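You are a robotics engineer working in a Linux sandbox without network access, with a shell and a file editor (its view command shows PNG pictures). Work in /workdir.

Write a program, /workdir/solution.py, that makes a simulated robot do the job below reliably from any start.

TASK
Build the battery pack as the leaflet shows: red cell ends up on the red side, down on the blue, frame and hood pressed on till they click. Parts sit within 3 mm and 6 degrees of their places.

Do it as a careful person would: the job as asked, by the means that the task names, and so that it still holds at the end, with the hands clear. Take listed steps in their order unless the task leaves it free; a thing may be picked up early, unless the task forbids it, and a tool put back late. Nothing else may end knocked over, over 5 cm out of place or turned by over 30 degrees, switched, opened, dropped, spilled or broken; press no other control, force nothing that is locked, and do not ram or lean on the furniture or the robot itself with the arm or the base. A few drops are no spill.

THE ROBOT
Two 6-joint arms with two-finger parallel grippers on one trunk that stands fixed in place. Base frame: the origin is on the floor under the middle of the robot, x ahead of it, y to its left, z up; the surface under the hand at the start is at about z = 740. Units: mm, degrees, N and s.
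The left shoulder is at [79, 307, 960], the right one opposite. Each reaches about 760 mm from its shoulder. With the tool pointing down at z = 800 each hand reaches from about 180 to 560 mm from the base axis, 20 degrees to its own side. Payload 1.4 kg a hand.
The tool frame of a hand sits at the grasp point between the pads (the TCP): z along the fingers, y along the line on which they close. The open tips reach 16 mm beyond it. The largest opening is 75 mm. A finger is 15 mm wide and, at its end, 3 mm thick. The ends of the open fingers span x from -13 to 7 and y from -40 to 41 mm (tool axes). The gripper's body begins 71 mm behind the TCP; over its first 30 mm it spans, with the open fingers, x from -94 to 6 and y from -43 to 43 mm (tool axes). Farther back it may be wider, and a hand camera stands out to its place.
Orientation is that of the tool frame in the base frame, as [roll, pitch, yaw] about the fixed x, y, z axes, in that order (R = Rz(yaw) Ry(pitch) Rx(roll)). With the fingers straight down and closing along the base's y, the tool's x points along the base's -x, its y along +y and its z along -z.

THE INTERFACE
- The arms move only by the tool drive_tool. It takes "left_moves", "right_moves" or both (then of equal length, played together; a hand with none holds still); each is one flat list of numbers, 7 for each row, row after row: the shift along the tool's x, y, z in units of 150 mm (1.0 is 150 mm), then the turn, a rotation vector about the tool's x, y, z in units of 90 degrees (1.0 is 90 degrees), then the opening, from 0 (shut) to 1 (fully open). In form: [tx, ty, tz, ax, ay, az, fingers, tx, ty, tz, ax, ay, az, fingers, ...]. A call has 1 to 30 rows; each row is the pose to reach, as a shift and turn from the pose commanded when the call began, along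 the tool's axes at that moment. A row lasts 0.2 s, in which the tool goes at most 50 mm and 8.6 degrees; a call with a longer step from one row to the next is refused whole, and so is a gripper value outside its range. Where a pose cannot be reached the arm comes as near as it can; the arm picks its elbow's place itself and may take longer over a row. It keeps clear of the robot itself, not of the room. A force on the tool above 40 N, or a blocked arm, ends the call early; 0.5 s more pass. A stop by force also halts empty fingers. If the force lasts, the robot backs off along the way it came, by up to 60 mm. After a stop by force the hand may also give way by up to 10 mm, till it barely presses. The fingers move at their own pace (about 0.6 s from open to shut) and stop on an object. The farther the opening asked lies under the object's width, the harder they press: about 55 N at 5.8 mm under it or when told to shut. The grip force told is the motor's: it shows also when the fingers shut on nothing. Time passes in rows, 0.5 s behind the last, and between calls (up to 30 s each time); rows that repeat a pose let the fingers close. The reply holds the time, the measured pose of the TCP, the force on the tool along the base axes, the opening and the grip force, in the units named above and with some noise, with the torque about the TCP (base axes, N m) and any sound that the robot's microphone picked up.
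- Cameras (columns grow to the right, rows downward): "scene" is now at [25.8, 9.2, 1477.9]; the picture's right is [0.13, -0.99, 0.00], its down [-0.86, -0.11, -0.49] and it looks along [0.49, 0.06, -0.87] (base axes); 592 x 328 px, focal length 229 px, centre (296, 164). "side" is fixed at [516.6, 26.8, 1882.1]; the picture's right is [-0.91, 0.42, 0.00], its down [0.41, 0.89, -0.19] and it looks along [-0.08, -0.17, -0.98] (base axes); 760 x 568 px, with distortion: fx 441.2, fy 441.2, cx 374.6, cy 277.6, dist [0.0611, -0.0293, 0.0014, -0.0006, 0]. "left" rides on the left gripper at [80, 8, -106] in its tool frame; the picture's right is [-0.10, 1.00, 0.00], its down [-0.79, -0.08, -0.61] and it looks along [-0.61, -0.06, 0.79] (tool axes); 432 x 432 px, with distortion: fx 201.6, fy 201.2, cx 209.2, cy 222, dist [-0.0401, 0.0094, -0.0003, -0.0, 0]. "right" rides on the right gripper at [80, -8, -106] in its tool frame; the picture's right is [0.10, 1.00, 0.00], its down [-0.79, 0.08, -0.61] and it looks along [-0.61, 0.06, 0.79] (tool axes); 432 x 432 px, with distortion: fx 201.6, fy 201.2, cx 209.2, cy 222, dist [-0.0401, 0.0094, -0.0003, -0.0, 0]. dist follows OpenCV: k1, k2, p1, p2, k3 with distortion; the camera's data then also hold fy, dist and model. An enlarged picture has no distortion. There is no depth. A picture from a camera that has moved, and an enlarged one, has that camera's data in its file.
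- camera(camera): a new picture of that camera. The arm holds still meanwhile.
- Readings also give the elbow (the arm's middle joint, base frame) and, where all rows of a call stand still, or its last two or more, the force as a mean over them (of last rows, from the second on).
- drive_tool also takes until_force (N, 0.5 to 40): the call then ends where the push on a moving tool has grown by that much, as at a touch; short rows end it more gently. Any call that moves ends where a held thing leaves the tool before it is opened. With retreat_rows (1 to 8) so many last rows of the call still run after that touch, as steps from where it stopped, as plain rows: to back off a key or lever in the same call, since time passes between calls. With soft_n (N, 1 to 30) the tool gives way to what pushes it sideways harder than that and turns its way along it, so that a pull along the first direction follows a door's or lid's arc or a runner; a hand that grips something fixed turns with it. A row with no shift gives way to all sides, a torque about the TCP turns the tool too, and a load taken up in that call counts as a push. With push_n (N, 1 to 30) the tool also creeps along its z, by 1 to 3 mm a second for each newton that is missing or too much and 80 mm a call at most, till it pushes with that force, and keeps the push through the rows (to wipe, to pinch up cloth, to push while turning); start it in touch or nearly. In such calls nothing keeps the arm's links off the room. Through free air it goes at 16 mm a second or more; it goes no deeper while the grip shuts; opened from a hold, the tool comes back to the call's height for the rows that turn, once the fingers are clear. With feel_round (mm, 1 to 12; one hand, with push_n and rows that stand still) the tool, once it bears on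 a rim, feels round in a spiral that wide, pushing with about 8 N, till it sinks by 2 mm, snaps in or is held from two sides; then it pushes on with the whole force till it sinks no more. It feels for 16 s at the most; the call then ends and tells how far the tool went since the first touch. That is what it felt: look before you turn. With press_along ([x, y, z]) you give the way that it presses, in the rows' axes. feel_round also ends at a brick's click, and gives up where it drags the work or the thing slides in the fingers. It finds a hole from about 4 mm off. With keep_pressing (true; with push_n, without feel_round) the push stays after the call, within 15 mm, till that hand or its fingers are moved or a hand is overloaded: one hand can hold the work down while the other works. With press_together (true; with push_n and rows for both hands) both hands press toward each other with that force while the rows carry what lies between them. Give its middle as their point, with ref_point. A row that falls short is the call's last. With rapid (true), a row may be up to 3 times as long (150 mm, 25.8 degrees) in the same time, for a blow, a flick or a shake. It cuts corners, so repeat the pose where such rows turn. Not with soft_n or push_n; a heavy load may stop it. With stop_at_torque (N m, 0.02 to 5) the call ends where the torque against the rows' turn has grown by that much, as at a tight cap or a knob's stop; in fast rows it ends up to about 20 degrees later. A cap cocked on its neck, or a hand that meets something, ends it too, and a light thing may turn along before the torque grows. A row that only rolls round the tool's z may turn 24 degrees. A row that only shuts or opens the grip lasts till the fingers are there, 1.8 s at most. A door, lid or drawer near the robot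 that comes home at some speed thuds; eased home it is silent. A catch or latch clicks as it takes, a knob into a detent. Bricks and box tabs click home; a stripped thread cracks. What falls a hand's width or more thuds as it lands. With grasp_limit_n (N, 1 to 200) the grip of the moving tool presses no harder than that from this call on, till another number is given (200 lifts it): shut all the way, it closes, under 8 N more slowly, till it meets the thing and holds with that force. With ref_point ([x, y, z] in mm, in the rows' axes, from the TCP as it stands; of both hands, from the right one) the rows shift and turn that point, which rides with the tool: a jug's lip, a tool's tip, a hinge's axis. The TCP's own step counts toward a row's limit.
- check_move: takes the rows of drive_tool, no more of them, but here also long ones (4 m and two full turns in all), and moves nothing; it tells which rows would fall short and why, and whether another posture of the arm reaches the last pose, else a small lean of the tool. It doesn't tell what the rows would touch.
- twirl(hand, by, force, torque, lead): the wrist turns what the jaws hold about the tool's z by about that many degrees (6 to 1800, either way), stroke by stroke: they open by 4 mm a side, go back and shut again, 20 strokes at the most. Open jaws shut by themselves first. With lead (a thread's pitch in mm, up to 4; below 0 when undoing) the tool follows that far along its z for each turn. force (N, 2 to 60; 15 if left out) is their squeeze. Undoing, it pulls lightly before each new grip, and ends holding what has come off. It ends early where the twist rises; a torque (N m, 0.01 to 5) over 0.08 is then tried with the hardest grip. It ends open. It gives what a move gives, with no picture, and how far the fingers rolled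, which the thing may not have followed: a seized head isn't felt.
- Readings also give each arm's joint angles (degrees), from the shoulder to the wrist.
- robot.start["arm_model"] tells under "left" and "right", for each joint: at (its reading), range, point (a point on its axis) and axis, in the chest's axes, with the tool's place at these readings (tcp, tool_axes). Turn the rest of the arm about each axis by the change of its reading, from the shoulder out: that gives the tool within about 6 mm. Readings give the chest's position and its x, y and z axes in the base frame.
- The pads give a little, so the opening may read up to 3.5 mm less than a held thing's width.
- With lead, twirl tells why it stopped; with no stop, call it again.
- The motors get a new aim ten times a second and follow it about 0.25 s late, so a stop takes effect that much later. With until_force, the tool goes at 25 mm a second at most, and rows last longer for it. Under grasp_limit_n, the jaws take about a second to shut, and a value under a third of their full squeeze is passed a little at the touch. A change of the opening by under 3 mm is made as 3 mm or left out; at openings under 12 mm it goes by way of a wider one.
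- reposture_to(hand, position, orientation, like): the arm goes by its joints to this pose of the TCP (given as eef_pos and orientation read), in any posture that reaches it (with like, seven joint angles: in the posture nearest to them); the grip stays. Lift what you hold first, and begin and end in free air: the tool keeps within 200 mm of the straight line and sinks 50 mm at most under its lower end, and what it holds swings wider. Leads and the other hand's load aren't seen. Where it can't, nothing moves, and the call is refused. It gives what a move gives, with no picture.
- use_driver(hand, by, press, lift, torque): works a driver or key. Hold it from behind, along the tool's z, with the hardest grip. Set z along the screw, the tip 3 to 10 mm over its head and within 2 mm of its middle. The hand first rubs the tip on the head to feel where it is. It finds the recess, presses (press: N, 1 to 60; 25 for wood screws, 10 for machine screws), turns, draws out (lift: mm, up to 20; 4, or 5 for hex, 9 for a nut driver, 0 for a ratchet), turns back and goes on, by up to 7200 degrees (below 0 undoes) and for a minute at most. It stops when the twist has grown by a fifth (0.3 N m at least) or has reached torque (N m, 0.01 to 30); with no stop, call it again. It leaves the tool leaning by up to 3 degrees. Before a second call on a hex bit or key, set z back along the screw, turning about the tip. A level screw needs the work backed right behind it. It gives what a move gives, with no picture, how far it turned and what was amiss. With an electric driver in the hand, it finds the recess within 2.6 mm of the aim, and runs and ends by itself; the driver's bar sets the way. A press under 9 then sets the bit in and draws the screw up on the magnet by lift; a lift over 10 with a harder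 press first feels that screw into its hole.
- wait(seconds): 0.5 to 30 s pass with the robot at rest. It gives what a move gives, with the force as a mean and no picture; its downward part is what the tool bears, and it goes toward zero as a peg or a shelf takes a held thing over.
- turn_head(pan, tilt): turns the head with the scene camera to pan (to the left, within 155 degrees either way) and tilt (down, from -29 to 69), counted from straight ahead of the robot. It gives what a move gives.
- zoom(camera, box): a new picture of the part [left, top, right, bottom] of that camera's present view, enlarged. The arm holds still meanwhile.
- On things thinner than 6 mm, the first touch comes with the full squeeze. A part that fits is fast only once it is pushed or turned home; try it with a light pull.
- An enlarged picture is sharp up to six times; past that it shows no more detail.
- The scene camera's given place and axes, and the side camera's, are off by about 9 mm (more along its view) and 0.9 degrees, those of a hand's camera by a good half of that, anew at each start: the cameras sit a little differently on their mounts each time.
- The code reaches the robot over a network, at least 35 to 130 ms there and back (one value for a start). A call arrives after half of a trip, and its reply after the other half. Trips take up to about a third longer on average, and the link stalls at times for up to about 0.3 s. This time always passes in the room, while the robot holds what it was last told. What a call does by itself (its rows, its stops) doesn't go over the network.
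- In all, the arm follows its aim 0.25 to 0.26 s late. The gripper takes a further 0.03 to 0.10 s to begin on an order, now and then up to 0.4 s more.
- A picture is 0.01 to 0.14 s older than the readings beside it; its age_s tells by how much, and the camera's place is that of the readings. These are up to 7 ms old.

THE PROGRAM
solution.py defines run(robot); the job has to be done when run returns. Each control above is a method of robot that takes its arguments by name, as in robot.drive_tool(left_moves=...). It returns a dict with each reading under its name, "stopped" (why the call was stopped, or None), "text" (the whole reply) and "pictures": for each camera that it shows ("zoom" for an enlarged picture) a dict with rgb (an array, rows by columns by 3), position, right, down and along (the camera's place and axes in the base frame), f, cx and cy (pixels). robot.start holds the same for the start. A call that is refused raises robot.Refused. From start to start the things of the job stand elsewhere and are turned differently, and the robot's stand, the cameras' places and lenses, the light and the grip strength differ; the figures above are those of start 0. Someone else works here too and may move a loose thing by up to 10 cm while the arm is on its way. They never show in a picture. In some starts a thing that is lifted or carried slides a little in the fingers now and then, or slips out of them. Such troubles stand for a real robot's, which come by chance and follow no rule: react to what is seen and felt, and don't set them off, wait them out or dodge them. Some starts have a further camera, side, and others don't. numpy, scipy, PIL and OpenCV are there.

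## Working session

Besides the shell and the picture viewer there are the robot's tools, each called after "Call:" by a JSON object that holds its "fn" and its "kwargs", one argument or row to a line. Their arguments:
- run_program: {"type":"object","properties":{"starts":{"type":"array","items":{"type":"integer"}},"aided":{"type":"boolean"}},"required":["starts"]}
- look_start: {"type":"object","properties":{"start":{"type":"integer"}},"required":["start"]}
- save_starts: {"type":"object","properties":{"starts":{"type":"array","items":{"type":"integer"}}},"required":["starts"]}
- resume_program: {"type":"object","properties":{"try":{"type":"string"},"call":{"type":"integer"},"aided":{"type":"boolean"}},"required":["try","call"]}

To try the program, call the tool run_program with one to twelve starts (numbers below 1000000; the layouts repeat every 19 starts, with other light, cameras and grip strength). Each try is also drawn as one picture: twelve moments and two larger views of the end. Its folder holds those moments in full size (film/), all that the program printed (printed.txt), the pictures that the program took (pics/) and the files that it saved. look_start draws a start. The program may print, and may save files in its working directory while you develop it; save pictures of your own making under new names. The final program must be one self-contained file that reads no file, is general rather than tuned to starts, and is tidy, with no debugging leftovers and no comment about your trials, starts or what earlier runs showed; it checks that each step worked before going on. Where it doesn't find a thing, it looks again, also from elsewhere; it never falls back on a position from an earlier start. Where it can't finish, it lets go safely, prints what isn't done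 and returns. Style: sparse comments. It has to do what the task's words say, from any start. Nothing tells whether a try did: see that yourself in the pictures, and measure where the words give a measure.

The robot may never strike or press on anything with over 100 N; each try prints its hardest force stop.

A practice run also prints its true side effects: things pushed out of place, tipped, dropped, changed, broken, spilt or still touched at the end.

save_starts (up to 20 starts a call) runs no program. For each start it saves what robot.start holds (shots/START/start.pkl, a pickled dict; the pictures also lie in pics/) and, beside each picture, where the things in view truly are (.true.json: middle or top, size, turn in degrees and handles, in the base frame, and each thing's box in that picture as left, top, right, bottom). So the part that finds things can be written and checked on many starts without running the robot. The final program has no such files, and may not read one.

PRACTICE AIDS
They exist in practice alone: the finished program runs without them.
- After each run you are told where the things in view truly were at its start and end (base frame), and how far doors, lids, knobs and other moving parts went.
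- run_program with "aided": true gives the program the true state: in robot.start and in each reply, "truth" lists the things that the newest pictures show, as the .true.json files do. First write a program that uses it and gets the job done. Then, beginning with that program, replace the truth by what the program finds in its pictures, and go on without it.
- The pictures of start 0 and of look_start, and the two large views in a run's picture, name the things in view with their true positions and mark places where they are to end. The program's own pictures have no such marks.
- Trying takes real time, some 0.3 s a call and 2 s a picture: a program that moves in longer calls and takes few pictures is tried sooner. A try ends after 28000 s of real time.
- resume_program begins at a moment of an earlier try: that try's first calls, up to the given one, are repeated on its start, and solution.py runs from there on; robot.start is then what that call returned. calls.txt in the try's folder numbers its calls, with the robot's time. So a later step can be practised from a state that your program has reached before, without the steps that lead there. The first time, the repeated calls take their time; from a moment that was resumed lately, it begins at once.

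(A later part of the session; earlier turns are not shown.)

```bash
cd /workdir && wc -l *.py && ls runs
```

```text
   172 arm.py
     9 build.py
     8 d.py
    29 dev.py
   202 eyes.py
   153 job.py
   115 kin.py
    10 lay.py
    12 mont.py
   172 parts.py
   252 plan.py
  1473 solution.py
   169 survey.py
    31 tp.py
    14 trace_.py
    11 ts.py
   236 vis.py
  3068 total
002_start0
003_start0
004_start0
005_start0
006_start19
006_start20
006_start21
006_start22
006_start23
006_start24
006_start25
006_start26
006_start27
006_start28
006_start29
006_start30
007_start0
007_start1
007_start2
008_start0
008_start3
008_start4
008_start5
009_start0
```

```bash
cd /workdir && cat kin.py vis.py parts.py
```

```text
"""Builds the battery pack: cells, frame, bus bars, board and hood, each guided home by a hand camera."""
import cv2
import numpy as np
from scipy.spatial.transform import Rotation

DEG = np.pi / 180
TABLE = 740.
JOINT_LOW = np.array([-140, -88, 2, -88, -80, -118])
JOINT_HIGH = np.array([140, 118, 175, 88, 80, 118])
STIFFNESS = np.array([80, 80, 80, 10, 10, 10]) * 1000 * DEG  # N mm for each degree
WRIST = np.array([44, 0, 166.3])


def rx(a):
    c, s = np.cos(a * DEG), np.sin(a * DEG)
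    return np.array([[1, 0, 0], [0, c, -s], [0, s, c]])


def ry(a):
    c, s = np.cos(a * DEG), np.sin(a * DEG)
    return np.array([[c, 0, s], [0, 1, 0], [-s, 0, c]])


def rz(a):
    c, s = np.cos(a * DEG), np.sin(a * DEG)
    return np.array([[c, -s, 0], [s, c, 0], [0, 0, 1]])


def pose(R=None, p=(0, 0, 0)):
    T = np.eye(4)
    if R is not None:
        T[:3, :3] = R
    T[:3, 3] = p
    return T


def shift(x, y, z):
    return pose(None, (x, y, z))


def inv(T):
    return pose(T[:3, :3].T, -T[:3, :3].T @ T[:3, 3])


def twist(v):
    return pose(Rotation.from_rotvec(np.array(v[3:], float), degrees=True).as_matrix(), v[:3])


def untwist(T):
    return np.r_[T[:3, 3], Rotation.from_matrix(T[:3, :3]).as_rotvec(degrees=True)]


def apply(T, P):
    return np.asarray(P, float) @ T[:3, :3].T + T[:3, 3]


def norm(v):
    return np.linalg.norm(v, axis=-1)


def lean(T):
    return np.arccos(np.clip(T[2, 2], -1, 1)) / DEG


def grid(xs, ys, zs):
    return np.array(np.meshgrid(xs, ys, zs, indexing='ij'), float).reshape(3, -1).T


def tool(azimuth, tilt, roll=0):
    """Fingers down, then tilted outward toward the azimuth."""
    return rz(azimuth) @ ry(180 - tilt) @ rz(roll)


def fk(side, q):
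    R = rz(q[0])
    p = np.array([60, 300 * side, 960.]) + R @ (20, 0, 0)
    for angle, link in zip(q[1:4], ((0, 0, 264), (-60, 0, 245), (0, 0, 74))):
        R = R @ ry(angle)
        p = p + R @ link
    R = R @ rx(q[4]) @ rz(q[5])
    return pose(R, p + R @ WRIST)


def ik(side, T):
    """Joint angles for one pose or many, and how much room (about mm) they leave to the arm's limits."""
    R = T[..., :3, :3]
    x, y, z = np.moveaxis(T[..., :3, 3] - R @ WRIST - (60, 300 * side, 960), -1, 0)
    azimuth = np.arctan2(y, x)
    c, s = np.cos(azimuth)[..., None], np.sin(azimuth)[..., None]
    ahead, left = c * R[..., 0, :] + s * R[..., 1, :], c * R[..., 1, :] - s * R[..., 0, :]
    pitch = np.arctan2(ahead[..., 2], R[..., 2, 2]) % (2 * np.pi)
    r, z = np.hypot(x, y) - 20 - 74 * np.sin(pitch), z - 74 * np.cos(pitch)
    upper, fore, span = 264, 252.24, np.hypot(r, z)
    bend = np.arccos(np.clip((span ** 2 - upper ** 2 - fore ** 2) / (2 * upper * fore), -1, 1))
    shoulder = np.arctan2(r, z) - np.arctan2(fore * np.sin(bend), upper + fore * np.cos(bend))
    elbow = bend + 13.76 * DEG
    q = np.stack([azimuth, shoulder, elbow, pitch - shoulder - elbow, -np.arcsin(np.clip(left[..., 2], -1, 1)),
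                  np.arctan2(left[..., 0], left[..., 1])], -1) / DEG
    return q, np.minimum(upper + fore - span, 2 * np.minimum(q - JOINT_LOW, JOINT_HIGH - q).min(-1))


def forearm(side, q):
    """Points along the forearm, for one posture or many."""
    azimuth, shoulder, elbow = np.moveaxis(q[..., :3, None] * DEG, -2, 0)
    part = 252.24 * np.array([0, .33, .67, 1])
    r = 20 + 264 * np.sin(shoulder) + part * np.sin(shoulder + elbow - 13.76 * DEG)
    z = 960 + 264 * np.cos(shoulder) + part * np.cos(shoulder + elbow - 13.76 * DEG)
    return np.stack([60 + r * np.cos(azimuth), 300 * side + r * np.sin(azimuth), z], -1)


def jacobian(side, q, point=(0, 0, 0)):
    """Shift (mm) of a point of the tool and its turn (degrees), in base axes, for each degree of each joint."""
    T = fk(side, q) @ shift(*point)
    local = np.array([untwist(inv(T) @ fk(side, q + step) @ shift(*point)) for step in np.eye(6) * .01]).T * 100
    return np.r_[T[:3, :3] @ local[:3], T[:3, :3] @ local[3:]]
from kin import *  #dev


class Shape:
    """Boxes and upright rods, with the edges and colours that a picture shows of them."""

    def __init__(self):
        self.points, self.tangents, self.boxes, self.rods, self.paints = [], [], [], [], []
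        self.walls = self.boxes

    def paint(self, colour, weight, points, normals=(0, 0, 1)):
        points = np.array(points, float)
        self.paints.append((colour, weight, points, np.broadcast_to(normals, points.shape)))

    def line(self, a, b, gap=2.5):
        a, b = np.array(a, float), np.array(b, float)
        n = max(1, int(norm(b - a) / gap + .37))
        self.points += list(a + np.outer((np.arange(n) + .5) / n, b - a))
        self.tangents += [(b - a) / norm(b - a)] * n

    def rect(self, x0, x1, y0, y1, z, gap=2.5):
        corners = [(x0, y0, z), (x1, y0, z), (x1, y1, z), (x0, y1, z)]
        for i in range(4):
            self.line(corners[i - 1], corners[i], gap)

    def ring(self, x, y, z, r, n=24):
        for a in np.arange(n) * 2 * np.pi / n:
            self.points.append(np.array([x + r * np.cos(a), y + r * np.sin(a), z]))
            self.tangents.append(np.array([-np.sin(a), np.cos(a), 0]))

    def box(self, x0, x1, y0, y1, z0, z1, edges='tbv', gap=2.5):
        """edges: those of the top (t), of the bottom (b) and the vertical ones (v)."""
        self.boxes.append(np.array([[min(x0, x1), min(y0, y1), z0], [max(x0, x1), max(y0, y1), z1]], float))
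        if 't' in edges:
            self.rect(x0, x1, y0, y1, z1, gap)
        if 'b' in edges:
            self.rect(x0, x1, y0, y1, z0, gap)
        if 'v' in edges:
            for x, y, _ in grid((x0, x1), (y0, y1), 0):
                self.line((x, y, z0), (x, y, z1), gap * .7)

    def rod(self, x, y, r, z0, z1):
        self.rods.append((x, y, r, z0, z1))

    def edges(self, eye):
        points, tangents = list(self.points), list(self.tangents)
        for x, y, r, z0, z1 in self.rods:
            d = eye[:2] - (x, y)
            middle, half = np.arctan2(d[1], d[0]), np.arccos(min(1, r / norm(d)))
            n = int((z1 - z0) / 1.7 + .37)
            for a in (middle - half, middle + half):
                points += [(x + r * np.cos(a), y + r * np.sin(a), z0 + (z1 - z0) * (k + .5) / n) for k in range(n)]
                tangents += [(0, 0, 1.)] * n
        return np.array(points), np.array(tangents)

    def hides(self, eye, P, grow=-.25):
        d = P - eye
        d = np.where(np.abs(d) < 1e-9, 1e-9, d)
        end = 1 - (.8 + 2 * max(grow, 0)) / norm(d)
        out = np.zeros(len(P), bool)
        for lo, hi in self.boxes:
            a, b = (lo - grow - eye) / d, (hi + grow - eye) / d
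            out |= np.maximum(np.minimum(a, b).max(1), 0) < np.minimum(np.maximum(a, b).min(1), end)
        A = (d[:, :2] ** 2).sum(1)
        for x, y, r, z0, z1 in self.rods:
            e = eye[:2] - (x, y)
            B = d[:, :2] @ e
            s = np.sqrt(np.maximum(B * B - A * (e @ e - (r + grow) ** 2), 0))
            a, b = (z0 - grow - eye[2]) / d[:, 2], (z1 + grow - eye[2]) / d[:, 2]
            enter = np.maximum(np.maximum((-B - s) / A, np.minimum(a, b)), 0)
            out |= enter < np.minimum(np.minimum((s - B) / A, np.maximum(a, b)), end)
        return out

    def distance(self, P):
        gaps = [np.maximum(lo - P, P - hi) for lo, hi in self.walls]
        gaps += [np.stack([norm(P[..., :2] - (x, y)) - r, np.maximum(z0 - P[..., 2], P[..., 2] - z1)], -1)
                 for x, y, r, z0, z1 in self.rods]
        return np.min([norm(np.maximum(d, 0)) + np.minimum(d.max(-1), 0) for d in gaps], 0)

    def bounds(self):
        corners = self.boxes + [np.array([[x - r, y - r, z0], [x + r, y + r, z1]]) for x, y, r, z0, z1 in self.rods]
        return np.min(corners, (0, 1)), np.max(corners, (0, 1))

    def corners(self):
        return grid(*np.transpose(self.bounds()))


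def ramp(x, lo, hi):
    return np.clip((x - lo) / (hi - lo), 0, 1).astype(np.float32)


def camera_pose(picture):
    u, _, v = np.linalg.svd(np.array([picture['right'], picture['down'], picture['along']]).T)
    return pose(u @ v, picture['position'])


class View:
    def __init__(self, picture):
        self.rgb, self.f, self.centre = picture['rgb'], picture['f'], np.array([picture['cx'], picture['cy']]) - .5
        self.cam = camera_pose(picture)
        self.size = np.array(self.rgb.shape[1::-1])
        self.img = cv2.GaussianBlur(self.rgb.astype(np.float32), (0, 0), .9)
        self.gx = cv2.Sobel(self.img, cv2.CV_32F, 1, 0, scale=.125)
        self.gy = cv2.Sobel(self.img, cv2.CV_32F, 0, 1, scale=.125)
        self.level = cv2.GaussianBlur(self.img.mean(2), (0, 0), 2) + 25
        self.edge_maps = []

    def colours(self, bench):
        """How much each pixel looks like each colour, given the colour of the bench top."""
        r, g, b = np.moveaxis(self.img / bench.astype(np.float32) + .08, 2, 0)
        s = (r + g + b) / 3
        grey = ramp((np.maximum(np.maximum(r, g), b) - np.minimum(np.minimum(r, g), b)) / s, .42, .28)
        tint = (b - r) / s
        return dict(red=ramp((r - 1.25 * np.maximum(g, b)) / s, .15, .5),
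                    blue=ramp((b - np.maximum(r, g)) / s, .22, .5),
                    green=ramp((g - r) / s, .12, .3) * ramp((g - b) / s, -.1, 0),
                    yellow=ramp((g - b) / s, .3, .55) * ramp((r - g) / s, 0, .15),
                    white=ramp(s, 1.35, 1.7) * grey, black=ramp(s, .75, .6) * grey,
                    clear=ramp(tint, .05, .13) * ramp(tint, .55, .4) * ramp((b - g) / s, -.01, .04),
                    bench=ramp(np.hypot(r - g, b - g) / s, .13, .08) * ramp(s, .55, .65) * ramp(s, 1.6, 1.45))

    def pixel(self, X):
        return X[..., :2] / np.maximum(X[..., 2:], 1) * self.f + self.centre

    def inside(self, uv, rim=3):
        return ((uv > rim) & (uv < self.size - 1 - rim)).all(-1)

    @staticmethod
    def sample(img, uv):
        uv = uv.astype(np.float32)
        return cv2.remap(img, uv[..., 0], uv[..., 1], cv2.INTER_LINEAR, borderMode=cv2.BORDER_REPLICATE)

    @staticmethod
    def strength(across, along, level):
        w = np.maximum(across - 1.5 * along - .6, 0) / level
        return w * w / (w * w + .045 ** 2)

    def peaks(self, uv, n, reach):
        """Offsets and strengths of the edges that cross each normal."""
        s = np.arange(-reach - 1, reach + 2.)
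        t = n[:, ::-1] * (-1, 1)
        at = uv[:, None] + s[None, :, None] * n[:, None]
        gx = sum(self.sample(self.gx, at + k * t[:, None]) for k in (-1.5, 0, 1.5)) / 3
        gy = sum(self.sample(self.gy, at + k * t[:, None]) for k in (-1.5, 0, 1.5)) / 3
        across, along = (norm(gx * d[:, None, :1] + gy * d[:, None, 1:]) for d in (n, t))
        a, b, c = across[:, :-2], across[:, 1:-1], across[:, 2:]
        top = (b > a) & (b >= c) & self.inside(at[:, 1:-1])
        return (s[1:-1] + top * .5 * (a - c) / np.minimum(a - 2 * b + c, -1e-6),
                top * self.strength(across, along, self.sample(self.level, at))[:, 1:-1])

    def edge_map(self, k):
        """Nearness of edges whose normal points the k-th of eight ways."""
        for a in np.arange(len(self.edge_maps), 8) * np.pi / 8:
            c, s = np.float32(np.cos(a)), np.float32(np.sin(a))
            w = self.strength(norm(self.gx * c + self.gy * s), norm(self.gy * c - self.gx * s), self.level)
            w = cv2.GaussianBlur(cv2.dilate(w, np.ones((3, 3))), (0, 0), 1.2)
            self.edge_maps.append(w - .5 * cv2.GaussianBlur(w, (0, 0), 7))
        return self.edge_maps[k]


def painted(view, maps, shape, poses):
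    """How well the colours in the picture agree with the shape at each of these poses (camera frame)."""
    total = np.zeros(len(poses))
    for colour, weight, P, N in shape.paints:
        turned = poses[:, :3, :3].transpose(0, 2, 1)
        X = P @ turned + poses[:, None, :3, 3]
        uv = view.pixel(X)
        u, v = np.moveaxis(np.clip(np.round(uv), 0, view.size - 1).astype(int), 2, 0)
        seen = (((N @ turned) * X).sum(2) < -.15 * norm(X)) & view.inside(uv, 0)
        total += weight * ((maps[colour][v, u] * seen).sum(1) + .2) / (seen.sum(1) + .5)
    return total


def visible(view, shape, T, others=()):
    """Edge points of the shape at T (camera frame) that nothing hides, with their pixels and normals."""
    eye = inv(T)[:3, 3]
    P, tangents = shape.edges(eye)
    X = apply(T, P)
    uv = view.pixel(X)
    t = view.pixel(X + .1 * tangents @ T[:3, :3].T) - uv
    ok = (X[:, 2] > 20) & view.inside(uv) & (norm(t) * X[:, 2] > .025 * view.f) & ~shape.hides(eye, P)
    for other, at in others:
        ok[ok] = ~other.hides(inv(at)[:3, 3], apply(inv(at), X[ok]), .4)
    return P[ok], uv[ok], (t[ok] / norm(t[ok])[:, None])[:, ::-1] * (-1, 1)


def match(offsets, strengths, guess, sigma):
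    k = strengths * np.exp(-.5 * ((offsets - guess[:, None]) / sigma) ** 2)
    total = k.sum(1) + 1e-9
    return (k * offsets).sum(1) / total, total / (total + .15)


def refine(view, shape, T, spread, others=(), reach=(8, 4, 3), prior=None):
    """Fit a pose to the picture's edges; spread is how far (mm, degrees) it may lie from the prior.

    Gives the pose, the share of the edges that were found, and the information matrix of the fit.
    """
    prior = T if prior is None else prior
    stiff = np.diag(1 / np.square(spread))
    for r in reach:
        P, uv, n = visible(view, shape, T, others)
        if len(P) < 12:
            return T, 0., stiff
        offsets, strengths = view.peaks(uv, n, r)
        X = apply(T, P)
        slope = np.c_[n, -(n * X[:, :2]).sum(1) / X[:, 2]] * view.f / X[:, 2:] @ T[:3, :3]
        J, x, x0 = np.c_[slope, np.cross(P, slope) * DEG], np.zeros(6), untwist(inv(T) @ prior)
        for sigma in np.geomspace(r * .55, max(.8, r * .2), 6):
            target, weight = match(offsets, strengths, J @ x, sigma)
            weighted = J.T * weight / (4 * sigma ** 2)
            information = weighted @ J + stiff
            x = np.linalg.solve(information, weighted @ target + stiff @ x0)
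        T = T @ twist(x)
    return T, float(match(offsets, strengths, J @ x, 1.)[1].mean()), information


def slide(view, shape, poses, span, others=()):
    """Of these poses, each slid across the picture by up to span pixels, the one whose edges agree best."""
    span = int(np.clip(span, 3, 150))
    pad = span + 1
    maps = [np.pad(view.edge_map(k), pad) for k in range(8)]
    g = np.arange(-span, span + 1) / span
    bias = 1 - .1 * (g[:, None] ** 2 + g ** 2)
    best = (0, poses[0])
    for T in poses:
        P, uv, n = visible(view, shape, T, others)
        if len(P) < 12:
            continue
        ways = np.round(np.arctan2(n[:, 1], n[:, 0]) / np.pi * 8).astype(int) % 8
        total = bias * sum(maps[k][v:v + 2 * span + 1, u:u + 2 * span + 1]
                           for (u, v), k in zip(np.round(uv).astype(int) + 1, ways)) / (len(P) + 20)
        v, u = np.unravel_index(total.argmax(), total.shape)
        if total[v, u] > best[0]:
            step = np.array([u - span, v - span, 0]) * apply(T, P)[:, 2].mean() / view.f
            best = (total[v, u], shift(*step) @ T)
    return best[1]
from vis import *  #dev

# Part frames: x across, y along, z up from the underside. The pack's frame lies on the bench, blue side at +x.
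POCKETS = [(x, y) for x in (-13, 13) for y in (-26, 0, 26)]
PINS = [(x, y) for x in (-13, 13) for y in (-44, 44)]
STUD = 24.
CELLS = ('plus', 'minus')


def circle(x, y, r, zs, n=12):
    return np.array([(x + r * np.cos(a), y + r * np.sin(a), z) for z in zs for a in np.arange(n) * 2 * np.pi / n])


def border(x, y, z):
    return np.r_[grid((-x, x), np.linspace(-y, y, 9), z), grid(np.linspace(-x, x, 5), (-y, y), z)]


def base_shape():
    s = Shape()
    s.box(-54.1, 54.1, -84.2, 84.2, 0, 10, 't', 6)
    s.box(-34.9, -28.5, -56, 56, 14.2, 33.8)
    s.box(28.5, 34.9, -56, 56, 14.2, 33.8, 'tv')
    s.box(-28.5, 28.5, -55, 55, 10, 33, '')
    s.box(-28.4, 28.4, -50, 50, 33.8, 43.7, 'tv')
    for x, y in POCKETS:
        s.ring(x, y, 43.7, 10.9, 18)
    for k in (-1, 1):
        s.rod(0, 13 * k, 5, 43.7, 71)
        s.ring(0, 13 * k, 72, 4.4, 10)
        s.line((-43.5, 64.5 * k, 19.5), (43.5, 64.5 * k, 19.5), 6)
        s.box(-43.5, 43.5, 57 * k, 64.5 * k, 10, 19.5, '')
        for j in (-1, 1):
            s.box(36 * k, 43.5 * k, 16 * j, 64.5 * j, 10, 19.5, '')
            s.line((43.5 * k, 16 * j, 19.5), (43.5 * k, 64.5 * j, 19.5), 6)
    s.paint('black', .5, grid(range(-24, 25, 8), range(-45, 46, 9), 44))
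    s.paint('red', .5, grid((-34, -31), range(-52, 53, 8), 33.8))
    s.paint('red', -.3, border(47, 70, 12))
    return s


def cell_shape(red_up):
    s = Shape()
    red, plain, way = (70, 0, 1) if red_up else (0, 70, -1)
    s.rod(0, 0, 10.55, 1, 69)
    for z, r, n in ((.1, 9.9, 24), (0, 8.7, 16), (55.7, 10.55, 28), (63.9, 10.55, 28), (69.9, 9.8, 24), (70, 4.6, 10)):
        s.ring(0, 0, plain + way * z, r, n)
    body, cap = circle(0, 0, 8, plain + way * np.arange(12, 48, 5)), circle(0, 0, 9, [red - 3 * way])
    s.paint('green', .7 if red_up else 1., body, body * (1, 1, 0) / 8)
    s.paint('green', -.2, circle(0, 0, 5, [plain]), (0, 0, -way))
    s.paint('red', -.7, circle(0, 0, 7.5, [plain]), (0, 0, -way))
    if red_up:
        s.paint('red', .3, cap, cap * (1, 1, 0) / 9)
        s.paint('red', .2, circle(0, 0, 7.5, [red]))
    return s


def frame_shape():
    s = Shape()
    s.box(-28.5, 28.5, -50, 50, 0, 12)
    for x, y in POCKETS:
        s.ring(x, y, 12, 12.3, 20)
    for x, y in PINS:
        s.rod(x, y, 2, 12, 18)
        s.ring(x, y, 19, 1.2, 6)
    s.paint('white', 1, np.r_[border(26, 47, 12), grid(0, (-40, -13, 13, 40), 12)])
    s.paint('white', -.5, border(39, 60, 6))
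    s.paint('white', -.5, [(x, y, 6) for x, y in POCKETS])
    return s


def bar_shape(colour, r):
    s = Shape()
    s.box(-10, 10, -49.5, 49.5, 0, 8)
    s.rect(-4.1, 4.1, -35.6, 35.6, 8)
    for y in (-44, 44):
        s.ring(0, y, 8, 2.9, 10)
    s.rod(0, STUD, r, 8, 26.5)
    s.ring(0, STUD, 28, r - 1.5, 14)
    s.ring(0, STUD, 26.5, r, 14)
    s.paint(colour, 1, border(7.5, 47, 8))
    s.paint(colour, -.7, border(18, 58, 4))
    s.paint('yellow', .15, [(0, STUD, z) for z in (16, 20, 24, 28)])
    return s


def board_shape():
    s = Shape()
    s.box(-24, 24, -36, 36, 0, 3)
    s.box(-10.9, 10.9, -6.8, 6.8, 3, 18.8, gap=2)
    s.rect(-8, 8, -4, 4, 18.8, 2)
    for x, y, r, colour in ((-13, STUD, 7.5, 'red'), (13, -STUD, 6, 'blue')):
        s.ring(x, y, 3, r, 16)
        s.ring(x, y, 3, r + 2.9, 20)
        s.paint(colour, .2, circle(x, y, r + 1.5, [3]))
    s.paint('green', .7, border(22, 34, 3))
    s.paint('green', -.6, border(30, 42, 2))
    s.paint('white', .1, border(9.5, 5.5, 18.8))
    return s


def hood_shape():
    s = Shape()
    s.box(-32.5, 32.5, -54, 54, 0, 83, gap=3)
    s.box(-5, 5, -20.2, 20.2, 83, 99, gap=2)
    for k in (-1, 1):
        s.paint('clear', .4, grid(31 * k, np.linspace(-50, 50, 7), np.linspace(4, 79, 5)), (k, 0, 0))
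        s.paint('clear', .2, grid(np.linspace(-29, 29, 5), 52 * k, np.linspace(4, 79, 5)), (0, k, 0))
    s.paint('black', .2, grid(0, range(-16, 17, 4), 98))
    s.paint('black', -.2, grid(0, range(-16, 17, 4), -15), (0, 0, -1))
    return s


def holder_shape():
    s = Shape()
    s.box(-50, 50, -75, 75, 0, 22, gap=4)
    s.paint('yellow', 1, np.r_[border(47, 72, 22), border(8, 65, 22)])
    s.paint('yellow', -.7, border(66, 90, 11))
    return s


def finger_section(z):
    """Back edge (x) and thickness of a finger at this z of the tool."""
    return np.interp(z, (-60, -18.7, 16), (-72, -36.8, -5.2)), np.interp(z, (-60, -31.7, -11.4, 16), (25, 15.8, 7.5, 2.9))


def finger_outline(width):
    s = Shape()
    flank = [(5.4, 3.06, 14.5), (5.6, 7.48, -11.35), (5.8, 15.78, -31.66)]
    inner = [(4.2, 3.95, -36.66), (7.1, .18, 3.34), (5.3, 0, 16), (-5.2, 0, 16), (-17.2, 0, 3.34), (-36.8, 1.25, -18.66)]
    for k in (-1, 1):
        for chain, gap in ((flank, 2), (inner, 2.5), ([(5.3, 0, 16), (5.3, 2, 16)], .4)):
            chain = (np.array(chain) + (0, width / 2, 0)) * (1, k, 1)
            for a, b in zip(chain, chain[1:]):
                s.line(a, b, gap)
    return s


def gripper_shape(width):
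    s = Shape()
    s.box(-94, 8, -60, 60, -100, -58, '')
    levels = (16.5, 12, 7, 1, -6, -13, -21, -30, -40, -50, -60)
    for z1, z0 in zip(levels, levels[1:]):
        back, thick = finger_section(z0)
        for k in (-1, 1):
            s.box(back, 7, k * width / 2, k * (width / 2 + thick), z0, z1, '')
    return s


SHAPES = dict(base=base_shape(), plus=cell_shape(True), minus=cell_shape(False), frame=frame_shape(),
              red=bar_shape('red', 6), blue=bar_shape('blue', 4.5), board=board_shape(), hood=hood_shape(),
              holder=holder_shape())
NAMES = dict(plus='cell with its red end up', minus='cell with its red end down', frame='frame', red='red bus bar',
             blue='blue bus bar', board='circuit board', hood='hood')
SEATS = ([('minus', shift(13, y, 14)) for y in (0, -26, 26)] + [('plus', shift(-13, y, 14)) for y in (0, -26, 26)] +
         [('frame', shift(0, 0, 72)), ('blue', pose(rz(180), (13, 0, 84))), ('red', shift(-13, 0, 84)),
          ('board', shift(0, 0, 92)), ('hood', shift(0, 0, 34))])
UPRIGHT, CELL_LYING, HOOD_LYING = pose(), pose(ry(90), (-35, 0, 10.5)), pose(ry(90), (-41.5, 0, 32.5))


def symmetries(kind):
    return np.array([pose(rz(a)) for a in range(0, 360, 10 if kind in CELLS else 180 if kind in ('frame', 'hood') else 360)])


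class Thing:
    def __init__(self, kind, T, shape=None):
        self.kind, self.T, self.shape = kind, T, shape or SHAPES[kind]
        self.rough = T  # where the head camera saw it; None once a hand camera has
        self.middle = np.mean(self.shape.bounds(), 0)

    @property
    def centre(self):
        return apply(self.T, self.middle)
```

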